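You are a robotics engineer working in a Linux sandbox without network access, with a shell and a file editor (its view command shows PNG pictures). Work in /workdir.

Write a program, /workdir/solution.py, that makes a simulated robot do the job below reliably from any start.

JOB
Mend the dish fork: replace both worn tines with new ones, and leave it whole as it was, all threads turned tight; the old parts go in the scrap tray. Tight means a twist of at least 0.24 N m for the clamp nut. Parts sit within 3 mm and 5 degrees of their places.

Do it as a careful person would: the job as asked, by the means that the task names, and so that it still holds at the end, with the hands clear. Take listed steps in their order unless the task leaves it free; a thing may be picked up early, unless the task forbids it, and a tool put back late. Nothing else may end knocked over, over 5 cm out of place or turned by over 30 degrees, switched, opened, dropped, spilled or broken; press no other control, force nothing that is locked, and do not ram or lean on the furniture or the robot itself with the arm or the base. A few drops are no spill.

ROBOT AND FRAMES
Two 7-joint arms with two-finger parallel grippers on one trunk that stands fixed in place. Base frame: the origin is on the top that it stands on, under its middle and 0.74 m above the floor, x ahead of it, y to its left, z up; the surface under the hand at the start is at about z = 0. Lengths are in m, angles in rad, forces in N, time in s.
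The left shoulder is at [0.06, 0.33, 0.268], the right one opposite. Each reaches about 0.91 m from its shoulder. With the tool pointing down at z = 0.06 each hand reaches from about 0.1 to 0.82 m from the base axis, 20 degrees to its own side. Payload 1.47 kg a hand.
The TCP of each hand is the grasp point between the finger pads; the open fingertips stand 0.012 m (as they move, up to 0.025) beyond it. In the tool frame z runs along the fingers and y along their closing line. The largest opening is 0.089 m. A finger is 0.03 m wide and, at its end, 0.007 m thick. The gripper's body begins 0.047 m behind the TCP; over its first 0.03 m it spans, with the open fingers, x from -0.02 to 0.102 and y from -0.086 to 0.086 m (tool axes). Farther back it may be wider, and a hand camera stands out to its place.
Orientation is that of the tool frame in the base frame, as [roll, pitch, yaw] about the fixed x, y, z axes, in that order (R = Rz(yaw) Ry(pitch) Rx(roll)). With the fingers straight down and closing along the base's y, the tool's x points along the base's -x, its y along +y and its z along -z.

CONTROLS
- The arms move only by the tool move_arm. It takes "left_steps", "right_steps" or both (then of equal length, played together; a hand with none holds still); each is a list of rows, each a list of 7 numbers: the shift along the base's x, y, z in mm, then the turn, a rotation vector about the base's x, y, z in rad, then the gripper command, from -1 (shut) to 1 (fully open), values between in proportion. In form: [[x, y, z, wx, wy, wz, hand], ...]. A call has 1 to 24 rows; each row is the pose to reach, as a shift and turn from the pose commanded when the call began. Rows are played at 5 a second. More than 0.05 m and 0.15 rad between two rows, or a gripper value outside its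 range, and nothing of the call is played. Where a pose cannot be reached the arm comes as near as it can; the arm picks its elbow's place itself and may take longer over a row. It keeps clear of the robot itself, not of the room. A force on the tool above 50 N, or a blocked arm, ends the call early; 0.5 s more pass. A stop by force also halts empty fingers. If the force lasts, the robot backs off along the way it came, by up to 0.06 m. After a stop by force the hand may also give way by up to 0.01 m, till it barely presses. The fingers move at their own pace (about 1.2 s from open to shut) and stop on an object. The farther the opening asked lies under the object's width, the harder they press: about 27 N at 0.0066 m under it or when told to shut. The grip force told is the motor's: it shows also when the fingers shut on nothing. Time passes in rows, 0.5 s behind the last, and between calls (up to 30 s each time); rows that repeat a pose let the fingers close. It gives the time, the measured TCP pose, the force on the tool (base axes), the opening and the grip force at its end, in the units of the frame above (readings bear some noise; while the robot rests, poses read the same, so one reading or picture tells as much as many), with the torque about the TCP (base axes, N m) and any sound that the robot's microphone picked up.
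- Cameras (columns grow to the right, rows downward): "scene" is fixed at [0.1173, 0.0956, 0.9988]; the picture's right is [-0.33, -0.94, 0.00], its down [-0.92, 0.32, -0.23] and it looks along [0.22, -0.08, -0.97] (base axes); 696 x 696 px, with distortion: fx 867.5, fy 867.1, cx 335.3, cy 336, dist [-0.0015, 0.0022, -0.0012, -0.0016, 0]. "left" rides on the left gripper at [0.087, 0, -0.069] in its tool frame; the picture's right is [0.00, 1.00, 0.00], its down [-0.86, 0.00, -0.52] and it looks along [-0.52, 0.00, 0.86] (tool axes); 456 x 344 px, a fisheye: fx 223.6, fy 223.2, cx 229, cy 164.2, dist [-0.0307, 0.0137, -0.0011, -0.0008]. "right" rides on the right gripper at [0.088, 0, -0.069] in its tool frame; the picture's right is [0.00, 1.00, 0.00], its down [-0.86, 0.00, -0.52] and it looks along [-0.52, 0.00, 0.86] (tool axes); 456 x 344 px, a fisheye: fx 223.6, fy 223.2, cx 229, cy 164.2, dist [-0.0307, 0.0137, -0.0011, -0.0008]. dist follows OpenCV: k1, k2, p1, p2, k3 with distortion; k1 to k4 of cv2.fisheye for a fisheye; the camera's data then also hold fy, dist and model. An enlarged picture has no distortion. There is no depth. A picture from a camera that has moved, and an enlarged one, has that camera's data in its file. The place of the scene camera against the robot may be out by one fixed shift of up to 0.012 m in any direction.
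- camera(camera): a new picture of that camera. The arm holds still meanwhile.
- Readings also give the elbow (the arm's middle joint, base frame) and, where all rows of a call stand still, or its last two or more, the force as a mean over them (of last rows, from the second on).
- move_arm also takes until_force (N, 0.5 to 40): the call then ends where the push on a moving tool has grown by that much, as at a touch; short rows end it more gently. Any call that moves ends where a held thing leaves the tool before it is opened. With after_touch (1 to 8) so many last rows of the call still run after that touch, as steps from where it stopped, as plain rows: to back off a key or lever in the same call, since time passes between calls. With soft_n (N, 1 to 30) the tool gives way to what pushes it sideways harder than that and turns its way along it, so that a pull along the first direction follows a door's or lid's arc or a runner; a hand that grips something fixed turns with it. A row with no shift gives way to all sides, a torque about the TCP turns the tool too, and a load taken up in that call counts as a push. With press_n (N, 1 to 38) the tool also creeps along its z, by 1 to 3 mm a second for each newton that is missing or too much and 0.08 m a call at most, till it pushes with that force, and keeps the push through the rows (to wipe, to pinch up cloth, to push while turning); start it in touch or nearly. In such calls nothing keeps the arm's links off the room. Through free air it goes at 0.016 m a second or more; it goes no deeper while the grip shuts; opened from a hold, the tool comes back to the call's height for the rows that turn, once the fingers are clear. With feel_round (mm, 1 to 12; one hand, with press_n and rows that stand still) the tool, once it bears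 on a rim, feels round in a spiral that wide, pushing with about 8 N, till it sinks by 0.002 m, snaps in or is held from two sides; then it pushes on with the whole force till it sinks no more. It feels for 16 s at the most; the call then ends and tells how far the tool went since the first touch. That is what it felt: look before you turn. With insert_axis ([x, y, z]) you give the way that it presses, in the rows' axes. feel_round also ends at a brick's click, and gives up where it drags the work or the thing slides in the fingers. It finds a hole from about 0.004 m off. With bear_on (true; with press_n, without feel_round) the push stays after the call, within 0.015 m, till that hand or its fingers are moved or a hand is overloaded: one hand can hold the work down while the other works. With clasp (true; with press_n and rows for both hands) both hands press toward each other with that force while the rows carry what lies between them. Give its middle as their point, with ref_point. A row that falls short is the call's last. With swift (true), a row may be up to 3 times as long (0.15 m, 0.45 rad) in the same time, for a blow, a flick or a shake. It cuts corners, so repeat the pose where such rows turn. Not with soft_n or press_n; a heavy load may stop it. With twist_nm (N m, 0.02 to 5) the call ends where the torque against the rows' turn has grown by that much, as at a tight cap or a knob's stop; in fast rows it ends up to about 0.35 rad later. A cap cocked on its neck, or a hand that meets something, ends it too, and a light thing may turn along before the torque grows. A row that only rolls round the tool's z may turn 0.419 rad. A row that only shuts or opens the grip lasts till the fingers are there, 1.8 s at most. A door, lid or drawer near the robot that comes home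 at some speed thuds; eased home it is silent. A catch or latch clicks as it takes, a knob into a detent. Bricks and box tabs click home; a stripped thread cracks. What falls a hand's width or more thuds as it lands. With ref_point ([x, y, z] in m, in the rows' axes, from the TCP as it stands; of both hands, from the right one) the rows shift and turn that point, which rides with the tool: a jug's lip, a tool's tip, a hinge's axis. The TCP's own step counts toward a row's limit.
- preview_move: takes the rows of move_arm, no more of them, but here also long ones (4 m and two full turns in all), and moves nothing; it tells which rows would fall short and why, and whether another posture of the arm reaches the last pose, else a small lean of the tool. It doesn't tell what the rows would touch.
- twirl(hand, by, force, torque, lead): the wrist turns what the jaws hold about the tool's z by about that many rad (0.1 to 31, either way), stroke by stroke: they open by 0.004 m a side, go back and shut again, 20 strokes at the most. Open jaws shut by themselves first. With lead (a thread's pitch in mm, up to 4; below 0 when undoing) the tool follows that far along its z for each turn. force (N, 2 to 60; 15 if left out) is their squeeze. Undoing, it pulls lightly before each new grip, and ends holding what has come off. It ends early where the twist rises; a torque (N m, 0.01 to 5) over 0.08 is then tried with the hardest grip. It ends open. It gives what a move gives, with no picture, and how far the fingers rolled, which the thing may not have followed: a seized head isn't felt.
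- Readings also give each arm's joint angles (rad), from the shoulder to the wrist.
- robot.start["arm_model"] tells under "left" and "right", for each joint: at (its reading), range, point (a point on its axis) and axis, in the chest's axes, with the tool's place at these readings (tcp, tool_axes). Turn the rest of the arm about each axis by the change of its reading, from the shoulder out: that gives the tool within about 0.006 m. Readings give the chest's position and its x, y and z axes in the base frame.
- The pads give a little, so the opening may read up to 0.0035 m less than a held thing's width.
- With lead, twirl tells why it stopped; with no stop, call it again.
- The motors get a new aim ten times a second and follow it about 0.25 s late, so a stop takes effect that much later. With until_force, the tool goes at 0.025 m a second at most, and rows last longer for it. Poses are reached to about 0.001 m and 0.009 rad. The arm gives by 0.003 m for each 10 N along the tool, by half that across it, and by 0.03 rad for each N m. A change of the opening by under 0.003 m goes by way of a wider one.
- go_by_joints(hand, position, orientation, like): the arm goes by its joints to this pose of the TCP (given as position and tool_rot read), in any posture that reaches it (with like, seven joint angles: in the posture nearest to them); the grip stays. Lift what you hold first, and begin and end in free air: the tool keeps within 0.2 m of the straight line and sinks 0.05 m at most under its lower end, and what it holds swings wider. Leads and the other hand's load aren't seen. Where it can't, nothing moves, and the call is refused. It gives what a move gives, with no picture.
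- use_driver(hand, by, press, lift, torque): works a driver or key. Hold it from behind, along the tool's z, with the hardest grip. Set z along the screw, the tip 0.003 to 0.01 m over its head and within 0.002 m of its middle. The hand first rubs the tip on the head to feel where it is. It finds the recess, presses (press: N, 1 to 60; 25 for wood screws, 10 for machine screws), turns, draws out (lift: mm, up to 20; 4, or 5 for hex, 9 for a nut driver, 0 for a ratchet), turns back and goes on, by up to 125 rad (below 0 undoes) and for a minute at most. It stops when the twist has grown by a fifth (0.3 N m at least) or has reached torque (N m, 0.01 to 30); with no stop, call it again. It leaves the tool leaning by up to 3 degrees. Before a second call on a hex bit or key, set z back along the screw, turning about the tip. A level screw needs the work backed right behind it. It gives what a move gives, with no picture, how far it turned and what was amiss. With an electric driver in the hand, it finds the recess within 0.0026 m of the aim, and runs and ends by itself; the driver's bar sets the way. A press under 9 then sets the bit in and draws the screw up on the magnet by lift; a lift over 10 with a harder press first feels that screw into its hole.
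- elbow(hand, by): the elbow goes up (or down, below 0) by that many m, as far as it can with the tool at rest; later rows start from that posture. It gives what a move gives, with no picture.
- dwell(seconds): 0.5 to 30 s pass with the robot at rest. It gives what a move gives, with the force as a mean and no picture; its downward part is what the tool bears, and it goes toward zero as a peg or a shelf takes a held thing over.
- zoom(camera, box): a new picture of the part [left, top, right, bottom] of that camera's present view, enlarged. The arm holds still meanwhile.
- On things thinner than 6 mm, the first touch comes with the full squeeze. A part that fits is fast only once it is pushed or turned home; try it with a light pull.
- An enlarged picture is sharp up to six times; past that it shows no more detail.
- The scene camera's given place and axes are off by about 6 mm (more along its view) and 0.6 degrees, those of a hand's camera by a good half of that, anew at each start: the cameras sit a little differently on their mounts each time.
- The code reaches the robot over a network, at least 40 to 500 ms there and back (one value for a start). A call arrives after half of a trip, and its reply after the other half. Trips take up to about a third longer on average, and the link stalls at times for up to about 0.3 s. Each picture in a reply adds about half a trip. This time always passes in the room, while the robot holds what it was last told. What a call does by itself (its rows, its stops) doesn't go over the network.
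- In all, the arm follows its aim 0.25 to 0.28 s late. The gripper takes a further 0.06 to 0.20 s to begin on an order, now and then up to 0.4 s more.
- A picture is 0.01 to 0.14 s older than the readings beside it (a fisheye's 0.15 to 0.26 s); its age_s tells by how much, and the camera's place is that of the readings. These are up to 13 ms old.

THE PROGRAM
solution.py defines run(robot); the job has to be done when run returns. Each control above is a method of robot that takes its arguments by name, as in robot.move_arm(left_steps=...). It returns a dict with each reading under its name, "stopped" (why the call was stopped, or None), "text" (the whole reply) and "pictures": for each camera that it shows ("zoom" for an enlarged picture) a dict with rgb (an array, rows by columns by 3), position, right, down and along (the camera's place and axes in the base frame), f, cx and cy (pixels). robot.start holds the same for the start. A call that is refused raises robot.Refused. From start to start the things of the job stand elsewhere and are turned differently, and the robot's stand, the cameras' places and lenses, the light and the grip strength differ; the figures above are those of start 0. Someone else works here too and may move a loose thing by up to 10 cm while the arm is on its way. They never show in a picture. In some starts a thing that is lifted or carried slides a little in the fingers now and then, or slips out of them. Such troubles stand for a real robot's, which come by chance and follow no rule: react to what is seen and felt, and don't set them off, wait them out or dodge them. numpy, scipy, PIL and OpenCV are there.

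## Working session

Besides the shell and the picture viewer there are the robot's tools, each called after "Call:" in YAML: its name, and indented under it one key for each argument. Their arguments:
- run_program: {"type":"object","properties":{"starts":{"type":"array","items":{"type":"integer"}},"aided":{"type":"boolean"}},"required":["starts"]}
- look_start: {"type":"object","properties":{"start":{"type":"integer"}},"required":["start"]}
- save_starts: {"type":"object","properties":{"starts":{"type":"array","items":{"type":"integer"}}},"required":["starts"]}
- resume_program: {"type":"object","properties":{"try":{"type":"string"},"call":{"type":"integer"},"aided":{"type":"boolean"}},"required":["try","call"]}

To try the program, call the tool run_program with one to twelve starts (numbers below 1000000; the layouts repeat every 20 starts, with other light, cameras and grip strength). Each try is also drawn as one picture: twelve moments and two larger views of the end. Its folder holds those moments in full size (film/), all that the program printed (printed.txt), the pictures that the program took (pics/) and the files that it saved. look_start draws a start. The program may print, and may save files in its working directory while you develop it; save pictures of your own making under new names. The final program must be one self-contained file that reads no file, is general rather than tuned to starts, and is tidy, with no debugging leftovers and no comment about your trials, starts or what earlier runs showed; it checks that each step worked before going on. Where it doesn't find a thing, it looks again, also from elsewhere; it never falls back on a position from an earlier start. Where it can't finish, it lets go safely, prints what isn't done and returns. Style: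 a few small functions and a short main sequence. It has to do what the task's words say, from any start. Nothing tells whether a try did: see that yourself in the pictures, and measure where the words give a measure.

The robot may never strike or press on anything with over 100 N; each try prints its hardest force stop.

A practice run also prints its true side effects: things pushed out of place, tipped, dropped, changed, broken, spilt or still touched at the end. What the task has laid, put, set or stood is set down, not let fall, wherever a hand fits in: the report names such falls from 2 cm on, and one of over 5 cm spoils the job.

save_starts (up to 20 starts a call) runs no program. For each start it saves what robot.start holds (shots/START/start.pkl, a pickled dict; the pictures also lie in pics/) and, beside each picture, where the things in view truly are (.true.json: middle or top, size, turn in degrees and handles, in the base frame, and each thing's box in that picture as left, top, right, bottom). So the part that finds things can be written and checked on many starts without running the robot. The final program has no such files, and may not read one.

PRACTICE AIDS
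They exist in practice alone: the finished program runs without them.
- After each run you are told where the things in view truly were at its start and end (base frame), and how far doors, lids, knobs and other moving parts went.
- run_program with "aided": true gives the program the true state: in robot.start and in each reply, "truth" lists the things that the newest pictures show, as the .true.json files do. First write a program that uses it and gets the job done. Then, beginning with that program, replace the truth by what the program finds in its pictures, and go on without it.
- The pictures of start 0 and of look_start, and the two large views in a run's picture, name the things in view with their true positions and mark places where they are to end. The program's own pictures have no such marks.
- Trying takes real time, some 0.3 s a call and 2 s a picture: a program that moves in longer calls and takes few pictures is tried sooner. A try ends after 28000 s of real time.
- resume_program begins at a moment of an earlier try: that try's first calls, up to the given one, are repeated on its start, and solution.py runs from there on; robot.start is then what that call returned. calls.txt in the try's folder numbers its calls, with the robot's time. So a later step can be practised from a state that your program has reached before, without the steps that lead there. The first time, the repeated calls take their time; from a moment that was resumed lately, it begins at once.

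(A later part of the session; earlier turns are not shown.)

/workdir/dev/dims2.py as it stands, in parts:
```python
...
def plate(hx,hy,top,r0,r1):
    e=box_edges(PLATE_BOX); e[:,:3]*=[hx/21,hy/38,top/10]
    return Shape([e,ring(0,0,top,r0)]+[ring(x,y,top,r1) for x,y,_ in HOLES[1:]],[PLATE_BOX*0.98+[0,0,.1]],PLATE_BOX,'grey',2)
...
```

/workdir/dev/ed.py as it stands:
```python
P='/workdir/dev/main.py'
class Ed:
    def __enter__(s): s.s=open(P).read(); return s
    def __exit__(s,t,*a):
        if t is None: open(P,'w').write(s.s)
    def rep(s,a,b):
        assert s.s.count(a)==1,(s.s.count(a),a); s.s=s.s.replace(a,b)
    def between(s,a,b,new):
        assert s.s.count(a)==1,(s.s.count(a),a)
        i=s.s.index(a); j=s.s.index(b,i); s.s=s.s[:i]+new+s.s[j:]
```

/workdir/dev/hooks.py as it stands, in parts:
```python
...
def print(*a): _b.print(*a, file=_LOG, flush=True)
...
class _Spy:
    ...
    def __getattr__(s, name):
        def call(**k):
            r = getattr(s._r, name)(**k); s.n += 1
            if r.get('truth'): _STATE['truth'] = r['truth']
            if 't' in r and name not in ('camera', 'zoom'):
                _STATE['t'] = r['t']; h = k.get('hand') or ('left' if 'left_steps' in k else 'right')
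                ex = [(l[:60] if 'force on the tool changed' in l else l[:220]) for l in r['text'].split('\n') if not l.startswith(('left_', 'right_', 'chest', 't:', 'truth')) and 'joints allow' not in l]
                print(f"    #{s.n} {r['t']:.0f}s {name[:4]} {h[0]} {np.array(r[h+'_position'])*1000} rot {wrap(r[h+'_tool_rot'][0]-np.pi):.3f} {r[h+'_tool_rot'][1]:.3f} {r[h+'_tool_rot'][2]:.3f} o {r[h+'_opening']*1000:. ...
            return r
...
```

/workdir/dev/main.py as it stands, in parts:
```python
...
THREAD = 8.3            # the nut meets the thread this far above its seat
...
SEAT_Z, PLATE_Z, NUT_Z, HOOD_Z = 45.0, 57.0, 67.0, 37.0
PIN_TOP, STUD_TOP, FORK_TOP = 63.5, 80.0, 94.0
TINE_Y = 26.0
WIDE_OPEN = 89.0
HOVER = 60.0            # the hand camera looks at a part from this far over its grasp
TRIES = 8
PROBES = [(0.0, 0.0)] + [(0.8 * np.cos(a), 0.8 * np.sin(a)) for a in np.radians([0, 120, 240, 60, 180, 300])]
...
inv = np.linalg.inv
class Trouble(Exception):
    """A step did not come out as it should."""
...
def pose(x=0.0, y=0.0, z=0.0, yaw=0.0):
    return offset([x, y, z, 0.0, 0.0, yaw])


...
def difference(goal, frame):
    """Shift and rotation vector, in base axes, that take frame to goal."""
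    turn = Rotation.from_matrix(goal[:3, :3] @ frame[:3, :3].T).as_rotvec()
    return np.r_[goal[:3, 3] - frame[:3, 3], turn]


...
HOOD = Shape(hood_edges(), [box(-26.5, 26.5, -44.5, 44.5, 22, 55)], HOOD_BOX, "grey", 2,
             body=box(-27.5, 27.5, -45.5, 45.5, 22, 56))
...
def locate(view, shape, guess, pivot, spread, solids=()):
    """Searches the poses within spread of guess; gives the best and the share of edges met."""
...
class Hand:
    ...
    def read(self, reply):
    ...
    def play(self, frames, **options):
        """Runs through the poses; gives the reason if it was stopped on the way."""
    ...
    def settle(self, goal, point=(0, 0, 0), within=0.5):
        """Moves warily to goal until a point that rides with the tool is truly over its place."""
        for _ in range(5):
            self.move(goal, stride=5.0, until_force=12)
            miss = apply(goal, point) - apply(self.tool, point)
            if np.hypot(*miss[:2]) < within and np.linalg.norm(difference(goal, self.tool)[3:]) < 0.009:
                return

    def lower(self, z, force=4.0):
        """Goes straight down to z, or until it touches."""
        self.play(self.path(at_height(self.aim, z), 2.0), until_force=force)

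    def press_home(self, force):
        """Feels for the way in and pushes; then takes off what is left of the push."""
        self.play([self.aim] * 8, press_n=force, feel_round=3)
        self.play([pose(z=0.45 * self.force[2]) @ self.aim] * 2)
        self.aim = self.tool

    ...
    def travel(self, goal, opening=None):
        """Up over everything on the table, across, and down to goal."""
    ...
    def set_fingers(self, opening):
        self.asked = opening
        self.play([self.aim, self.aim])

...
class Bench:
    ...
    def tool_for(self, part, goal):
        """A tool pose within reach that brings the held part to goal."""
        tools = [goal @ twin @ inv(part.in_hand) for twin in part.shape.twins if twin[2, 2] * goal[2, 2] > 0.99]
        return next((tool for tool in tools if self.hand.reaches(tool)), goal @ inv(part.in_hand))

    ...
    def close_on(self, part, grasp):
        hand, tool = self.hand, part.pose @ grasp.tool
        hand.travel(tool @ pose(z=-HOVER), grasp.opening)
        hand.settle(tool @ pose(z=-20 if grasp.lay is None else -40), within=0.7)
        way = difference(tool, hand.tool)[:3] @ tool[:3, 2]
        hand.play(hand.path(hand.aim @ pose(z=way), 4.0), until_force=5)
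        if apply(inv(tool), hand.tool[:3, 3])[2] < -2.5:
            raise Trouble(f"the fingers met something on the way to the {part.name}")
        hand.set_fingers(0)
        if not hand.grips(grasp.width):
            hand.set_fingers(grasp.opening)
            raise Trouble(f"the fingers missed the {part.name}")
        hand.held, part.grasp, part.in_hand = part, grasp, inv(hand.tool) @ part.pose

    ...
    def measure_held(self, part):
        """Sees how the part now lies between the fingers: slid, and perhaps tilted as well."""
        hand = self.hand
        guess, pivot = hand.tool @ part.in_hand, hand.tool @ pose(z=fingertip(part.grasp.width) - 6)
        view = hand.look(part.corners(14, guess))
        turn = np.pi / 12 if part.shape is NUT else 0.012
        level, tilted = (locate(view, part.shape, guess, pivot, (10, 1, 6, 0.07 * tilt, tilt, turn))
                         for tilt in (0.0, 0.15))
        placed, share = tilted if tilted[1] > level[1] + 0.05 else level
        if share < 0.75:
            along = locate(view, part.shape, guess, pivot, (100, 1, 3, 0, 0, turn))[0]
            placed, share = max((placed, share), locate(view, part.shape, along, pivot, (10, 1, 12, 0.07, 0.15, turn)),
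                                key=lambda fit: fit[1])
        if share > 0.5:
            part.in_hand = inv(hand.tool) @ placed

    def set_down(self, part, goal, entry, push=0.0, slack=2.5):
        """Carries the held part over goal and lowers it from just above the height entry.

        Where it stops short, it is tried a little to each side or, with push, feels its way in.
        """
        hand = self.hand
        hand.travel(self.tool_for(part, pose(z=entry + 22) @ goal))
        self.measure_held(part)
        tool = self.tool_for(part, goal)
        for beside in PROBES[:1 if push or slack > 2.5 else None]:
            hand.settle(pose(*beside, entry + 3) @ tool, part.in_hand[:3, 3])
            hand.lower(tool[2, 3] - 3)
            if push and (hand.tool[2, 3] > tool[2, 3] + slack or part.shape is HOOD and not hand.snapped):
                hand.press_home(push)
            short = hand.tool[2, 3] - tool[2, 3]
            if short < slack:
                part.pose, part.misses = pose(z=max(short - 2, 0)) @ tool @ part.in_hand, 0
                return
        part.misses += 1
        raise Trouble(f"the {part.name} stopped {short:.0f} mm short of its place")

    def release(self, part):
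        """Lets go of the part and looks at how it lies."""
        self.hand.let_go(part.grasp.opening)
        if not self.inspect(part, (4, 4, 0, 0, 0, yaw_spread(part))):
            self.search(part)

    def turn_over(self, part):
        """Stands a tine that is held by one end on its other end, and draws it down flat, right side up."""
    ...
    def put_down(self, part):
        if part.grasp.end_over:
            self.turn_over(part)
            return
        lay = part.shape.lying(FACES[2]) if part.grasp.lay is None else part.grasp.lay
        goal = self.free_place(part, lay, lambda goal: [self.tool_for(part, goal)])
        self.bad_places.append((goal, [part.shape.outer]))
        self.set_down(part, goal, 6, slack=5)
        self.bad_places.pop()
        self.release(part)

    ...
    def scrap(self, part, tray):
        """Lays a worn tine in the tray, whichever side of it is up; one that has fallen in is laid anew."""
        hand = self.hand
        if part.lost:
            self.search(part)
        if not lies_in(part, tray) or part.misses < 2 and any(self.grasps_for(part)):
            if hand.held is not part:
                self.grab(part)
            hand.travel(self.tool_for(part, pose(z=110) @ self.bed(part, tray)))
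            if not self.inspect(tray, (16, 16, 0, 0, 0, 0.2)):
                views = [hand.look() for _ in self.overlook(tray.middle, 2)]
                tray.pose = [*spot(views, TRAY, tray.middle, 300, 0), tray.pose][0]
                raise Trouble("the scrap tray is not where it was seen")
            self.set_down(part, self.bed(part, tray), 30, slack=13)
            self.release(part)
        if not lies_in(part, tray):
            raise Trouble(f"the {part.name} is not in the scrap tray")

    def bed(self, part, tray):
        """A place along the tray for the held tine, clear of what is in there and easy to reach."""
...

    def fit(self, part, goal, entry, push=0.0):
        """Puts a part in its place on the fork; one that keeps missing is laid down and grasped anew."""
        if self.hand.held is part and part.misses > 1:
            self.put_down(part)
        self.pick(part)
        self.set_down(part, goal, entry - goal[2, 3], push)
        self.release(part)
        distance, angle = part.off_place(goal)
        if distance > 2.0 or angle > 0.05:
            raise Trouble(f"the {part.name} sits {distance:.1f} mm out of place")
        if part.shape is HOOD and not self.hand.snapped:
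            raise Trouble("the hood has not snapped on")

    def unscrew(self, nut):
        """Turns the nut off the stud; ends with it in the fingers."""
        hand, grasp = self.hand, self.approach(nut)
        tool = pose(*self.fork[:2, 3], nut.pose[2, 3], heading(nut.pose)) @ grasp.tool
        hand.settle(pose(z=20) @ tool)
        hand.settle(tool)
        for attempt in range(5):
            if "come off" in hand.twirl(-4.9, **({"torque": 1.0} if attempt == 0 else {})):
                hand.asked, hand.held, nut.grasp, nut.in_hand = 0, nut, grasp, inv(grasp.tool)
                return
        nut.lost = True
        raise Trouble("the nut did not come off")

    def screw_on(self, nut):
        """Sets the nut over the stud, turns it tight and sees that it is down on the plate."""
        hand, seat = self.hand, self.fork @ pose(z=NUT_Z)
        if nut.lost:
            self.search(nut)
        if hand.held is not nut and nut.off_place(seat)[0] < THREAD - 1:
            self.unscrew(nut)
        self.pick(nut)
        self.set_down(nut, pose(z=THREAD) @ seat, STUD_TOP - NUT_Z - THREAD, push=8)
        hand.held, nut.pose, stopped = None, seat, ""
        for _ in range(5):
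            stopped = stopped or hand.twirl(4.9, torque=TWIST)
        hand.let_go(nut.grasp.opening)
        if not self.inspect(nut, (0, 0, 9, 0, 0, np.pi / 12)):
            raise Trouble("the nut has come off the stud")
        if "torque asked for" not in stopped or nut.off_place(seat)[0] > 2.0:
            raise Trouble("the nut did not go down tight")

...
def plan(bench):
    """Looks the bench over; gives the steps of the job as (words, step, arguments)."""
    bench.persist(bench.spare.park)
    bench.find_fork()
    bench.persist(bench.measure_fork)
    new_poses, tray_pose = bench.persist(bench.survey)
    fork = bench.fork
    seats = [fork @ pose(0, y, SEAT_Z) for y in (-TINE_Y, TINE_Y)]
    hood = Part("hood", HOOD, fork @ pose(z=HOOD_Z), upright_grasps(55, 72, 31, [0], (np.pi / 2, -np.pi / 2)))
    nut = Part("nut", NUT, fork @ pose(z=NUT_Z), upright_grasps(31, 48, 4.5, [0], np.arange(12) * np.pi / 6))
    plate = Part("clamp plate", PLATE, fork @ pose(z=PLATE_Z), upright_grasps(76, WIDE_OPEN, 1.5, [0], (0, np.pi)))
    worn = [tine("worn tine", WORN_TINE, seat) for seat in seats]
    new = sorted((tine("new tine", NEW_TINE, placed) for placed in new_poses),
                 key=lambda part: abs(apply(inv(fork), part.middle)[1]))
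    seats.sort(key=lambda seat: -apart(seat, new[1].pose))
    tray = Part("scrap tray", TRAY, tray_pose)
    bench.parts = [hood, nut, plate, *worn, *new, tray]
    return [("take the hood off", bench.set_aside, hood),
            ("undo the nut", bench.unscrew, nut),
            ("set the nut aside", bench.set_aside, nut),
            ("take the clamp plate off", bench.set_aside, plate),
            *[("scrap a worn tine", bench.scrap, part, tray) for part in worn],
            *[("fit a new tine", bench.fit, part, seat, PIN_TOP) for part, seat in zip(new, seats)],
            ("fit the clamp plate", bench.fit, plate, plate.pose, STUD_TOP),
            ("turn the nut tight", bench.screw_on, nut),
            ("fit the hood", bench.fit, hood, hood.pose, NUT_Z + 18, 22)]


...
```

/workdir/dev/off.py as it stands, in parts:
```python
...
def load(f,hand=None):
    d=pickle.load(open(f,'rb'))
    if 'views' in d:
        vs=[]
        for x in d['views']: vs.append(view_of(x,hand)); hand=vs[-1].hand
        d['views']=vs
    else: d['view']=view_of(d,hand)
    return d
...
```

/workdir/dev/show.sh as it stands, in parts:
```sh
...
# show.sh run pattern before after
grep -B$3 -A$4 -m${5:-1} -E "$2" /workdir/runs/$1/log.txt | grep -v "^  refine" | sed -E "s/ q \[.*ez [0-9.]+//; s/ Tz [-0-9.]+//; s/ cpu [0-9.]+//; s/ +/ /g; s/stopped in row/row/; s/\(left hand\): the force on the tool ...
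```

```bash
cd /workdir/dev; cat off.py; echo ----; cat v6.py; echo ----; cat v3.py; OMP_NUM_THREADS=1 python v3.py 026 | cut -c1-250 | tail -20
```

```text
import sys,pickle,glob,re; sys.path.insert(0,'/workdir/dev'); sys.path.insert(0,'/workdir/tmp')
import numpy as np, cv2, os
if os.environ.get('M01'):
    import m01 as M
    from m01 import *
else:
    import main as M
    from main import *
np.set_printoptions(precision=2,suppress=True,linewidth=200)
class H: pass
def given(p):
    g=np.eye(4); g[:3]=np.column_stack([p["right"],p["down"],p["along"],1000*np.asarray(p["position"])]); return g
def view_of(d,hand=None):
    p=dict(d['picture']); p['rgb']=cv2.imdecode(p['rgb'],-1)
    if hand is None:
        hand=H(); hand.table=d['table']
        hand.mount=d['mount'] if 'mount' in d else inv(d['gripper'][0])@given(p)@d['mount_error']
    hand.tool=d['gripper'][0]; hand.opening=2*d['gripper'][1][0][0,1]
    return View(p,hand)
def load(f,hand=None):
    d=pickle.load(open(f,'rb'))
    if 'views' in d:
        vs=[]
        for x in d['views']: vs.append(view_of(x,hand)); hand=vs[-1].hand
        d['views']=vs
    else: d['view']=view_of(d,hand)
    return d
def ps(T): return f"({T[0,3]:.2f},{T[1,3]:.2f},{T[2,3]:.2f} yaw {np.degrees(heading(T)):.1f} up {T[2,:3]})"
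def draw(view,shape,placed,solids=(),tag='',s=2):
    im=cv2.resize(view.picture['rgb'][:,:,::-1],None,fx=s,fy=s,interpolation=cv2.INTER_CUBIC)
    ed=view.visible(shape,placed,solids)
    if len(ed):
        e,nn,w=view.edges_near(ed,placed,0.5)
        px=view.pixels(apply(inv(view.camera)@placed,ed[:,:3]))
        for a,b,c in zip(px,e,w):
            ok=np.hypot(*(a-b))<0.45*view.per_mm(ed,placed) and c>0.1
            cv2.circle(im,tuple(np.round(((a+.5)*s-.5)*16).astype(int).tolist()),16,(0,255,0) if ok else (0,0,255),-1,cv2.LINE_AA,4)
    cv2.putText(im,tag,(3,im.shape[0]-6),0,0.6,(0,255,255),1)
    return im
FORK_Y={**dict.fromkeys((0,1,2,3,6,10,11,12,15,18,19),-100),9:-50,7:0,13:0,**dict.fromkeys((4,5,14,16),100),8:200,17:200}
def true_fork(run): return pose(296,FORK_Y[int(run.split('start')[1])%20],0,np.pi/2)
def cal_views(run):
    hand=None; vs=[]
    for f in sorted(glob.glob(run+'/fit_*.pkl'))[:14]:
        d=pickle.load(open(f,'rb'))
        if d['shape']!='FORK': break
        if d['spread'][2]==0: continue
        d=load(f,hand); hand=d['view'].hand; vs.append(d)
    return vs
----
from off import *
for f in sys.argv[1:]:
    d=load('/workdir/runs/'+f); v=d['view']; sh=getattr(M,d['shape']); turn=0.012
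    a=locate(v,sh,d['guess'],d['pivot'],(100,1,3,0,0,turn)); b=locate(v,sh,a[0],d['pivot'],(10,1,12,0.07,0.15,turn))
    print(ps(d['guess']),d['share'],ps(a[0]),a[1],ps(b[0]),b[1]); cv2.imwrite('/workdir/tmp/m_%s.jpg'%d['shape'],draw(v,sh,b[0],s=1))
----
import pickle,glob,collections,numpy as np,sys
D=collections.defaultdict(list)
for run in sorted(sum((glob.glob(f'/workdir/runs/{r}_*') for r in sys.argv[1:]),[])):
    prev=None
    for f in sorted(glob.glob(run+'/fit_*.pkl')):
        d=pickle.load(open(f,'rb'))
        if d['shape']=='FORK': continue
        key=(d['shape'],'held' if d['held'] and d['shape']!='TRAY' else 'free'); pic=d['picture']['rgb'].tobytes()[:4000]
        if prev==pic: 
            if d['share']>D[key][-1][0]: D[key][-1]=(d['share'],f[-20:-13].strip('t_ar')+':'+f[-7:-4])
        else: D[key].append((d['share'],f[-20:-13].strip('t_ar')+':'+f[-7:-4]))
        prev=pic
for k,v in sorted(D.items()):
    v.sort(); print(k,len(v),'med %.2f'%v[len(v)//2][0],' '.join(f'{s:.2f}({n})' for s,n in v[:11] if s<0.85))
('HOOD', 'free') 55 med 0.99 
('HOOD', 'held') 31 med 0.94 0.36(start30:071) 0.52(start30:063) 0.59(start30:068)
('NEW_TINE', 'free') 53 med 0.89 0.70(start31:057) 0.71(start31:040) 0.72(start31:055) 0.77(start30:043) 0.80(start31:046) 0.80(start31:048) 0.82(start31:038) 0.82(start31:051) 0.83(start31:040) 0.83(start31:041) 0.83(start31:049)
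('NEW_TINE', 'held') 29 med 0.97 
('NUT', 'free') 48 med 0.99 0.69(start31:058) 0.82(start31:070)
('NUT', 'held') 24 med 0.95 
('PLATE', 'free') 51 med 0.99 
('PLATE', 'held') 25 med 0.99 
('TRAY', 'free') 25 med 0.86 0.61(start31:027) 0.71(start30:034) 0.81(start31:029) 0.82(start31:032) 0.83(start30:032) 0.84(start30:034)
('WORN_TINE', 'free') 48 med 0.96 0.83(start30:032) 0.84(start31:035) 0.84(start31:037) 0.85(start30:025)
('WORN_TINE', 'held') 24 med 1.00 
```

```bash
cd /workdir/dev; cat > v7.py <<'E'
from off import *
import time
for f in sys.argv[1:]:
    d=load('/workdir/runs/'+f); v=d['view']; sh=getattr(M,d['shape']); turn=0.012
    print(f, 'was', round(d['share'],2))
    for spread in ((100,1,3,0,0,turn),(6,1,6,0,0.6,turn),(10,1,10,0,0.6,0),(14,0,14,0,0.7,0)):
        t=time.time()
        a=locate(v,sh,d['guess'],d['pivot'],spread); b=locate(v,sh,a[0],d['pivot'],(10,1,12,0.07,0.15,turn))
        print('  ',spread,round(a[1],2),round(b[1],2),difference(b[0],d['guess'])*[1,1,1,57,57,57], round(time.time()-t,1))
E
OMP_NUM_THREADS=1 python v7.py 026_start306/fit_060.pkl 026_start306/fit_065.pkl 026_start306/fit_070.pkl 026_start306/fit_075.pkl
cd /workdir; python - <<'E'
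import cv2,numpy as np
ims=[cv2.resize(cv2.imread(f'runs/026_start306/fit_{n:03d}.jpg'),(400,330)) for n in (60,63,78,81)]
cv2.imwrite('tmp/a.jpg',np.hstack(ims))
E
```

```text
026_start306/fit_060.pkl was 0.41
   (100, 1, 3, 0, 0, 0.012) 0.42 0.52 [12.87 -2.32  3.1  -2.32  9.57  3.9 ] 1.1
   (6, 1, 6, 0, 0.6, 0.012) 0.58 0.6 [-22.97  -2.15 -14.63  -0.87  19.31   1.48] 1.4
   (10, 1, 10, 0, 0.6, 0) 0.54 0.64 [-22.88  -2.53 -14.21  -1.01  21.02   1.54] 1.6
   (14, 0, 14, 0, 0.7, 0) 0.56 0.61 [-22.95  -1.08 -14.24  -0.84  21.06   1.5 ] 2.0
026_start306/fit_065.pkl was 0.42
   (100, 1, 3, 0, 0, 0.012) 0.41 0.59 [  2.14   1.35 -13.35   0.61  -0.4   -0.09] 1.1
   (6, 1, 6, 0, 0.6, 0.012) 0.45 0.77 [ -2.69  -0.34 -16.95   0.36   4.94   0.74] 1.2
   (10, 1, 10, 0, 0.6, 0) 0.52 0.67 [ -7.42   0.38 -20.84  -0.71   6.34   1.48] 1.2
   (14, 0, 14, 0, 0.7, 0) 0.65 0.63 [ -5.74   0.78 -19.92   0.26   3.83   0.54] 1.3
026_start306/fit_070.pkl was 0.35
   (100, 1, 3, 0, 0, 0.012) 0.35 0.35 [ 5.56 -2.5  -0.46 -2.26 -8.7   0.29] 0.9
   (6, 1, 6, 0, 0.6, 0.012) 0.35 0.44 [ -5.16   1.35 -10.52   1.05 -11.19  -3.79] 1.3
   (10, 1, 10, 0, 0.6, 0) 0.33 0.5 [ -4.94   1.59 -10.16   1.1  -12.17  -3.86] 1.3
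   (14, 0, 14, 0, 0.7, 0) 0.36 0.87 [ -3.17   1.52  -6.74   1.07 -17.79  -4.09] 1.4
026_start306/fit_075.pkl was 0.31
   (100, 1, 3, 0, 0, 0.012) 0.41 0.85 [ -6.16   1.6   -8.43   0.78 -14.22  -3.7 ] 1.1
   (6, 1, 6, 0, 0.6, 0.012) 0.37 0.76 [ -6.24   1.57  -7.58   1.2  -14.01  -3.54] 1.2
   (10, 1, 10, 0, 0.6, 0) 0.38 0.93 [ -5.84   1.77  -7.83   1.22 -15.42  -3.95] 1.3
   (14, 0, 14, 0, 0.7, 0) 0.44 0.51 [-14.     0.52  -0.94   1.17   9.36  -1.41] 1.2
```

View /workdir/tmp/a.jpg

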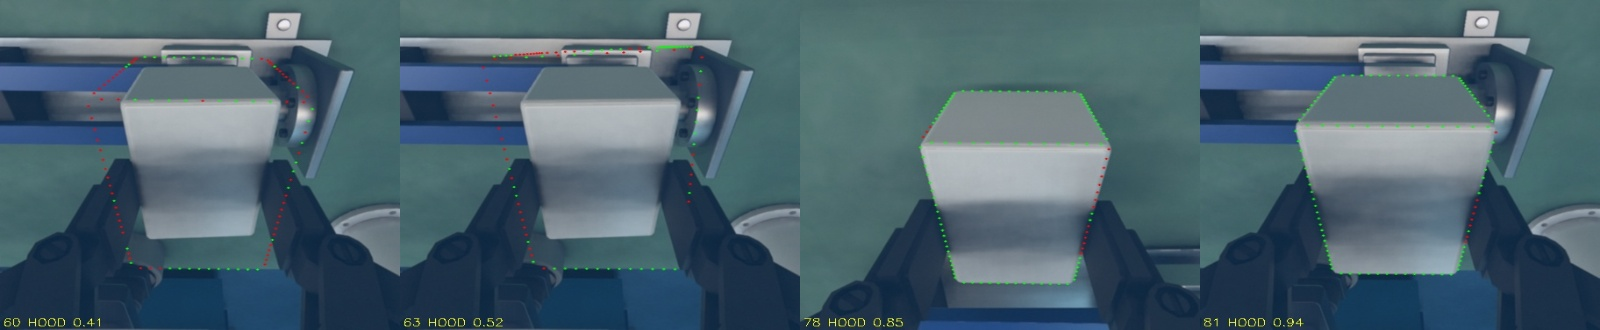

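```bash
cd /workdir/dev; cat > v7.py <<'E'
from off import *
import time
for f in sys.argv[1:]:
    d=load('/workdir/runs/'+f); v=d['view']; sh=getattr(M,d['shape']); turn=0.012
    print(f, 'was', round(d['share'],2))
    for spread in ((12,1,26,0,0,turn),(12,0,24,0,0.35,0)):
        t=time.time(); a=locate(v,sh,d['guess'],d['pivot'],spread); s=[round(a[1],2)]
        for k in range(2):
            a=locate(v,sh,a[0],d['pivot'],(8,1,8,0.03,0.15,turn)); s.append(round(a[1],2))
        print('  ',spread,s,difference(a[0],d['guess'])*[1,1,1,57,57,57], round(time.time()-t,1))
E
OMP_NUM_THREADS=1 python v7.py 026_start306/fit_060.pkl 026_start306/fit_065.pkl 026_start306/fit_070.pkl 026_start306/fit_075.pkl
```

```text
026_start306/fit_060.pkl was 0.41
   (12, 1, 26, 0, 0, 0.012) [np.float64(0.66), np.float64(0.87), np.float64(0.87)] [  0.01   3.01 -20.28   3.31  -0.16   0.09] 1.7
   (12, 0, 24, 0, 0.35, 0) [np.float64(0.53), np.float64(0.89), np.float64(0.88)] [  0.02   2.99 -20.27   3.29  -0.17   0.08] 2.1
026_start306/fit_065.pkl was 0.42
   (12, 1, 26, 0, 0, 0.012) [np.float64(0.44), np.float64(0.65), np.float64(0.73)] [ -7.32   1.46 -21.47   0.37   3.35   0.41] 1.6
   (12, 0, 24, 0, 0.35, 0) [np.float64(0.65), np.float64(0.72), np.float64(0.73)] [ -7.34   1.41 -21.48   0.29   3.37   0.48] 1.8
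026_start306/fit_070.pkl was 0.35
   (12, 1, 26, 0, 0, 0.012) [np.float64(0.26), np.float64(0.52), np.float64(0.95)] [ -2.82   1.48  -5.98   1.07 -18.98  -4.08] 2.0
   (12, 0, 24, 0, 0.35, 0) [np.float64(0.26), np.float64(0.36), np.float64(0.9)] [ -3.15   1.51  -6.71   1.04 -17.79  -4.07] 1.7
026_start306/fit_075.pkl was 0.31
   (12, 1, 26, 0, 0, 0.012) [np.float64(0.42), np.float64(0.43), np.float64(0.51)] [ -9.54   0.26 -12.01   1.27   3.8   -2.99] 1.5
   (12, 0, 24, 0, 0.35, 0) [np.float64(0.37), np.float64(0.35), np.float64(0.36)] [ 1.33 -2.21 -2.65 -1.77 -4.89  0.17] 1.6
```

```bash
cd /workdir; awk '/^fit new tine/{n++} n>=2' runs/026_start310/log.txt | awk '/^fit clamp/{exit} 1' | grep -E "until_force': 4.0|^  fit|TROUBLE|^OK|^fit|down|^set" | sed -E "s/ q \[.*ez [0-9.]+//; s/ Tz [-0-9.]+//; s/ cpu [0-9.]+//; s/ +/ /g; s/stopped in row/row/; s/\(left hand\): the force on the tool changed/touch/; s/'stops so far[^']*'//; s/move l //; s/-0\.000/0/g; s/0\.000/0/g; s/\{'until.*//; s/ o 20.* F/ F/" | cut -c1-150; grep -h MOUNT runs/026_*/log.txt
```

```text
fit new tine [sim 499 real 941]
 fit 45 NEW_TINE (113.3,-46.0,0.0 yaw 76.3 up [0. 0. 1.]) share 0.51 d [-2.77 -3.78 0. 0. 0. -0.06]
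 fit 46 NEW_TINE (157.0,133.5,0.0 yaw -103.6 up [0. 0. 1.]) share 0.80 d [-0.98 2.75 0. 0. 0. 0.05]
set_down new tine [sim 529 real 982]
 fit 47 NEW_TINE (271.9,-99.1,85.5 yaw 90.6 up [ 0. -0. 1.]) share 0.97 d [ 0.57 0.76 0.23 -0. 0. 0.26]
 fit 48 NEW_TINE (271.9,-99.3,85.8 yaw 90.5 up [-0.03 -0. 1. ]) share 0.97 d [ 0.57 0.51 0.51 -1.58 -0.04 0.16]
 #187 545s [270.7 -30.4 75.2] rot -0.006 0.004 -1.569 o 19.9 g 28 F [0.3, 0.7, 1.0] 
 #192 552s [271.1 -30.5 87. ] rot -0.002 -0.011 -1.577 o 19.9 g 28 F [-0.4, 0.2, -0.3] 
 #197 558s [270.5 -29.8 75.8] rot -0.001 -0.003 -1.574 o 19.9 g 28 F [0.4, -1.5, 0.1] 
 #199 563s [270.9 -30.6 75.1] rot -0.002 0.003 -1.572 o 19.9 g 28 F [-0.3, 0.1, 0.7] 
 #205 572s [270.8 -30.2 75.5] rot -0.004 -0.004 -1.572 o 19.9 g 28 F [-0.1, 0.4, -0.1] 
 #211 580s [270.2 -29.8 75.3] rot 0.002 0 -1.573 o 19.9 g 28 F [0.5, -0.5, -0.2] 
 #213 583s [270.9 -30.7 88. ] rot 0.003 -0.003 -1.573 o 19.9 g 28 F [0.8, 0.8, 1.1] 
TROUBLE 49 the new tine stopped 18 mm short of its place
fit new tine [sim 586 real 1085]
set_down new tine [sim 586 real 1085]
 fit 50 NEW_TINE (270.3,-100.2,85.7 yaw 90.0 up [0. 0. 1.]) share 0.95 d [-0.05 0.02 -0.35 -0. -0. -0.05]
 fit 51 NEW_TINE (270.3,-100.5,86.1 yaw 90.0 up [-0.02 0. 1. ]) share 0.96 d [-0.05 -0.26 0. -1.46 0.01 -0.14]
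 #222 594s [269.9 -30. 75.5] rot -0.006 -0.002 -1.571 o 19.9 g 28 F [0.0, 0.8, -0.4] 
 #224 597s [270.7 -30.5 87. ] rot 0.001 -0.009 -1.573 o 19.9 g 28 F [-0.6, 0.4, -0.7] 
 #227 602s [270.8 -29.5 75. ] rot 0.002 0 -1.571 o 19.9 g 28 F [-0.8, -0.4, 1.1] 
 #231 608s [270.5 -31.1 88. ] rot -0.001 -0.010 -1.571 o 19.9 g 28 F [0.1, 0.9, -0.9] 
 #233 612s [270.2 -29.5 75.3] rot 0.002 0.002 -1.571 o 19.9 g 28 F [-0.8, -0.1, 0.7] 
 #235 616s [270.1 -29.7 74.9] rot -0.006 0.004 -1.569 o 19.9 g 28 F [0.5, -0.3, -0.3] 
 #237 619s [270. -30.6 87.2] rot 0.001 -0.009 -1.571 o 19.9 g 28 F [0.2, 1.0, -1.2] 
TROUBLE 52 the new tine stopped 17 mm short of its place
fit new tine [sim 622 real 1151]
set_down new tine [sim 622 real 1152]
 fit 53 NEW_TINE (396.1,-89.5,28.9 yaw 89.9 up [-0. 0. 1.]) share 0.96 d [-0.11 0.32 -0.74 -0. -0. -0.13]
 fit 54 NEW_TINE (396.1,-89.8,29.3 yaw 89.9 up [-0.03 0. 1. ]) share 0.98 d [-0.12 0.03 -0.26 -1.35 0.03 -0.12]
 #250 636s [396.8 -19.5 30. ] rot -0.002 0.002 -1.568 o 19.9 g 28 F [-0.4, -0.6, -0.8] 
 down new tine short 3.3
 fit 55 NEW_TINE (396.7,-88.9,1.6 yaw 90.1 up [-0. 0. 1.]) share 0.72 d [ 0.53 -0.18 0. 0. 0. 0.04]
 fit 56 NEW_TINE (396.4,89.5,1.6 yaw -90.0 up [-0. 0. 1.]) share 0.43 d [ 0.35 0.3 0. 0. 0. -0.01]
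 fit 57 NEW_TINE (396.8,-89.0,1.6 yaw 90.1 up [-0. 0. 1.]) share 0.70 d [ 0.15 -0.09 -0. 0. 0. 0.02]
 fit 58 NEW_TINE (396.5,95.3,1.6 yaw -90.0 up [-0. 0. 1.]) share 0.40 d [ 0.1 6.26 0. 0. 0. -0.07]
set_down new tine [sim 652 real 1202]
 fit 59 NEW_TINE (270.1,-101.2,84.0 yaw 90.2 up [-0. 0. 1.]) share 0.96 d [-0.18 -0.18 -0.59 -0. 0. 0.09]
 fit 60 NEW_TINE (270.1,-101.2,84.1 yaw 90.2 up [-0. 0. 1.]) share 0.97 d [-0.18 -0.2 -0.51 -0.18 0.01 0.08]
 #269 667s [270.5 -29. 71.9] rot 0.002 -0.005 -1.569 o 19.7 g 28 F [-0.8, 0.2, -0.6] 
 down new tine short 1.1
 fit 61 NEW_TINE (270.3,-99.2,45.0 yaw 89.9 up [-0. 0. 1.]) share 0.86 d [ 0.24 0.54 0. -0. -0. -0.1 ]
 fit 62 NEW_TINE (270.4,80.5,45.0 yaw -90.0 up [-0. 0. 1.]) share 0.52 d [ 0.47 2.24 0. 0. 0. -0.01]
OK new tine 0.7 0.1
  MOUNT fork (296.0,-100.1,0.0 yaw 90.1 up [0. 0. 1.]) 0.77
  MOUNT fork (295.9,-99.8,0.0 yaw 90.0 up [0. 0. 1.]) 0.73
  MOUNT fork (295.8,0.0,0.0 yaw 90.1 up [0. 0. 1.]) 0.83
  MOUNT fork (296.0,200.1,0.0 yaw 90.1 up [0. 0. 1.]) 0.81
  MOUNT fork (296.0,-49.9,0.0 yaw 90.0 up [0. 0. 1.]) 0.83
  MOUNT fork (296.1,-99.8,0.0 yaw 90.0 up [0. 0. 1.]) 0.77
  MOUNT fork (296.1,-99.8,0.0 yaw 90.2 up [0. 0. 1.]) 0.79
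  MOUNT fork (296.1,100.2,0.0 yaw 90.1 up [0. 0. 1.]) 0.79
  MOUNT fork (296.0,-99.8,0.0 yaw 90.0 up [0. 0. 1.]) 0.76
  MOUNT fork (296.0,199.9,0.0 yaw 90.0 up [0. 0. 1.]) 0.81
  MOUNT fork (296.0,-99.9,0.0 yaw 90.1 up [0. 0. 1.]) 0.84
  MOUNT fork (296.0,-100.0,0.0 yaw 90.1 up [0. 0. 1.]) 0.84
```

```bash
cd /workdir/dev; cp main.py main_v6.py; cat > /tmp/p.py <<'E'
from ed import Ed
with Ed() as e:
    e.rep('''WIDE_OPEN = 89.0
''','''WIDE_OPEN = 89.0
PINCH = 12.0            # the fingers are told to close this far under a part's width
''')
    e.rep('''        """Feels for the way in and pushes; then takes off what is left of the push."""
        self.play([self.aim] * 8, press_n=force, feel_round=3)
        self.play([pose(z=0.45 * self.force[2]) @ self.aim] * 2)
''','''        """Feels for the way in and pushes; then takes off most of what is left of the push."""
        self.play([self.aim] * 8, press_n=force, feel_round=3)
        if self.force[2] > 10:
            self.play([pose(z=0.3 * (self.force[2] - 4)) @ self.aim] * 2)
''')
    e.rep("        hand.set_fingers(0)\n","        hand.set_fingers(grasp.width - PINCH)\n")
    e.rep('''                hand.asked, hand.held, nut.grasp, nut.in_hand = 0, nut, grasp, inv(grasp.tool)
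''','''                hand.asked, hand.held = grasp.width - PINCH, nut
                nut.grasp, nut.in_hand = grasp, inv(grasp.tool)
''')
    e.between('''        level, tilted = (locate(view, part.shape''','''    def release(self, part):''','''        level, tilted = (locate(view, part.shape, guess, pivot, (10, 1, 6, 0.07 * tilt, tilt, turn))
                         for tilt in (0.0, 0.15))
        placed, share = tilted if tilted[1] > level[1] + 0.05 else level
        for far in ((12, 1, 26, 0, 0, turn), (100, 1, 3, 0, 0, turn), (14, 0, 14, 0, 0.7, 0)):
            if share < 0.8:
                fit = locate(view, part.shape, guess, pivot, far)
                for _ in range(2):
                    fit = locate(view, part.shape, fit[0], pivot, (8, 1, 8, 0.03, 0.15, turn))
                placed, share = fit if fit[1] > share else (placed, share)
        if share > 0.62:
            part.in_hand = inv(hand.tool) @ placed

    def set_down(self, part, goal, entry, slack, push=0.0, probes=1):
        """Carries the held part over goal and lowers it from just above the height entry.

        Where it stops over slack short, it feels its way in with push, or is tried a little to each side.
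        """
        def short():
            if push and part.shape is HOOD:
                return not hand.snapped
            return hand.tool[2, 3] > tool[2, 3] + slack

        hand = self.hand
        hand.travel(self.tool_for(part, pose(z=entry + 22) @ goal))
        self.measure_held(part)
        tool = self.tool_for(part, goal)
        for beside in PROBES[:probes]:
            hand.settle(pose(*beside, entry + 3) @ tool, part.in_hand[:3, 3])
            hand.lower(tool[2, 3] - 3)
            if push and short():
                hand.press_home(push)
            if not short():
                part.pose, part.misses = tool @ part.in_hand, 0
                return
        part.misses += 1
        raise Trouble(f"the {part.name} did not go down into its place")

''')
    e.rep("self.set_down(part, goal, 6, slack=5)","self.set_down(part, goal, 6, 5)")
    e.rep("self.set_down(part, self.bed(part, tray), 30, slack=13)","self.set_down(part, self.bed(part, tray), 30, 13)")
    e.rep("def fit(self, part, goal, entry, push=0.0):","def fit(self, part, goal, entry, slack, push=0.0):")
    e.rep("self.set_down(part, goal, entry - goal[2, 3], push)","self.set_down(part, goal, entry - goal[2, 3], slack, push, 1 if push else len(PROBES))")
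    e.rep("STUD_TOP - NUT_Z - THREAD, push=8)","STUD_TOP - NUT_Z - THREAD, 2.5, push=8)")
    e.rep("bench.fit, part, seat, PIN_TOP)","bench.fit, part, seat, PIN_TOP, 7)")
    e.rep("plate, plate.pose, STUD_TOP)","plate, plate.pose, STUD_TOP, 3)")
    e.rep("hood.pose, NUT_Z + 18, 22)","hood.pose, NUT_Z + 18, 0, 22)")
E
python /tmp/p.py 2>&1 || PYTHONPATH=. python /tmp/p.py; grep -n "def set_down" -B3 -A30 main.py | head -50; cat slipper.py; cat e10.py
```

```text
Traceback (most recent call last):
  File "/tmp/p.py", line 1, in <module>
    from ed import Ed
ModuleNotFoundError: No module named 'ed'
1138-        if share > 0.62:
1139-            part.in_hand = inv(hand.tool) @ placed
1140-
1141:    def set_down(self, part, goal, entry, slack, push=0.0, probes=1):
1142-        """Carries the held part over goal and lowers it from just above the height entry.
1143-
1144-        Where it stops over slack short, it feels its way in with push, or is tried a little to each side.
1145-        """
1146-        def short():
1147-            if push and part.shape is HOOD:
1148-                return not hand.snapped
1149-            return hand.tool[2, 3] > tool[2, 3] + slack
1150-
1151-        hand = self.hand
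1152-        hand.travel(self.tool_for(part, pose(z=entry + 22) @ goal))
1153-        self.measure_held(part)
1154-        tool = self.tool_for(part, goal)
1155-        for beside in PROBES[:probes]:
1156-            hand.settle(pose(*beside, entry + 3) @ tool, part.in_hand[:3, 3])
1157-            hand.lower(tool[2, 3] - 3)
1158-            if push and short():
1159-                hand.press_home(push)
1160-            if not short():
1161-                part.pose, part.misses = tool @ part.in_hand, 0
1162-                return
1163-        part.misses += 1
1164-        raise Trouble(f"the {part.name} did not go down into its place")
1165-
1166-    def release(self, part):
1167-        """Lets go of the part and looks at how it lies."""
1168-        self.hand.let_go(part.grasp.opening)
1169-        if not self.inspect(part, (4, 4, 0, 0, 0, yaw_spread(part))):
1170-            self.search(part)
1171-


_rng = np.random.default_rng(); _SL = {'row': None, 'n': 0, 'held': None, 'troubles': 0}
_play = Hand.play
def _slip_play(self, frames, **options):
    if self.held is not _SL['held']:
        _SL['held'] = self.held
        _SL['row'] = int(_rng.integers(2, 30)) if self.held and _SL['n'] < 5 and _rng.random() < (0.38 if self.held.grasp.lay is None else 0.1) else None
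    if self.held and _SL['row'] is not None and not options and self.asked == 0:
        if _SL['row'] < min(len(frames), 22):
            k = _SL['row']; _SL['row'] = None; _SL['n'] += 1; part = self.held
            rows = [[*difference(f, self.aim).tolist(), -1.0 if i < k else min(2 * (part.grasp.width + 7) / WIDE_OPEN - 1, 1)] for i, f in enumerate((frames + [frames[-1]])[:k + 2])]
            self.read(self.robot.move_arm(left_steps=rows)); self.aim = self.tool
            self.read(self.robot.move_arm(left_steps=[[0, 0, 0, 0, 0, 0, rows[-1][-1]]] * 3))
            print('DROP', part.name, (self.tool @ part.in_hand @ pose(*part.shape.middle))[:3, 3].round(0))
            self.check_load(); return None
        _SL['row'] = max(_SL['row'] - len(frames), 0)
    return _play(self, frames, **options)
Hand.play = _slip_play


_trace(Bench, 'turn_over')
def _scenario(robot):
    rng = np.random.default_rng(); bench = Bench(robot); steps = plan(bench); hand = bench.hand
    part = bench.parts[5]
    bench.persist(bench.pick, part)
    for mode in 'dddd':
        try:
            if mode == 'f':
                bench.approach(part); part.pose = part.pose @ pose(z=6) @ offset([0, 0, 0, np.pi, 0, 0]) @ pose(z=-6)
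                gs = list(bench.usable(part, part.pose, part.ways(part.pose)[0]))
                if not gs: print('FAILED no swing grasp'); part.lost = True; bench.persist(bench.pick, part); continue
                bench.close_on(part, gs[0]); hand.rise(hand.aim[2, 3] + 28, stride=4.0); bench.persist(bench.turn_over, part)
            else:
                h = rng.uniform(70, 110); roll = offset([0, 0, 0, rng.choice([-1, 1]) * rng.uniform(0.6, 1.0), 0, 0])
                goal = bench.free_place(part, part.shape.lying(FACES[2]), lambda g: [pose(z=h) @ g @ roll @ inv(part.in_hand)])
                hand.travel(pose(z=h) @ goal @ roll @ inv(part.in_hand)); hand.held = None
                hand.set_fingers(80); part.pose = hand.tool @ part.in_hand; part.lost = True; print('DROP'); hand.rise(hand.aim[2, 3] + 30)
            bench.persist(bench.pick, part); print('OK')
        except Trouble as t:
            print('FAILED', t); break
    bench.stand_down()
```

```bash
cd /workdir; sed -i 's/and self.asked == 0:/and self.asked < self.held.grasp.width:/' dev/slipper.py; sed -i 's/\[[^]]*stops so far[^]]*\]//' dev/hooks.py; python - <<'E'
s=open('/workdir/dev/hooks.py').read()
s=s.replace("'t:', 'truth'))","'t:', 'truth', 'stops so far'))")
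open('/workdir/dev/hooks.py','w').write(s)
E
grep -n "stops so far" dev/hooks.py | cut -c1-120; cat dev/main.py dev/hooks.py dev/slipper.py > solution.py; python -c "import ast;ast.parse(open('solution.py').read())"
```

```text
69:                ex = [(l[:60] if 'force on the tool changed' in l else l[:220]) for l in r['text'].split('\n') if not
```

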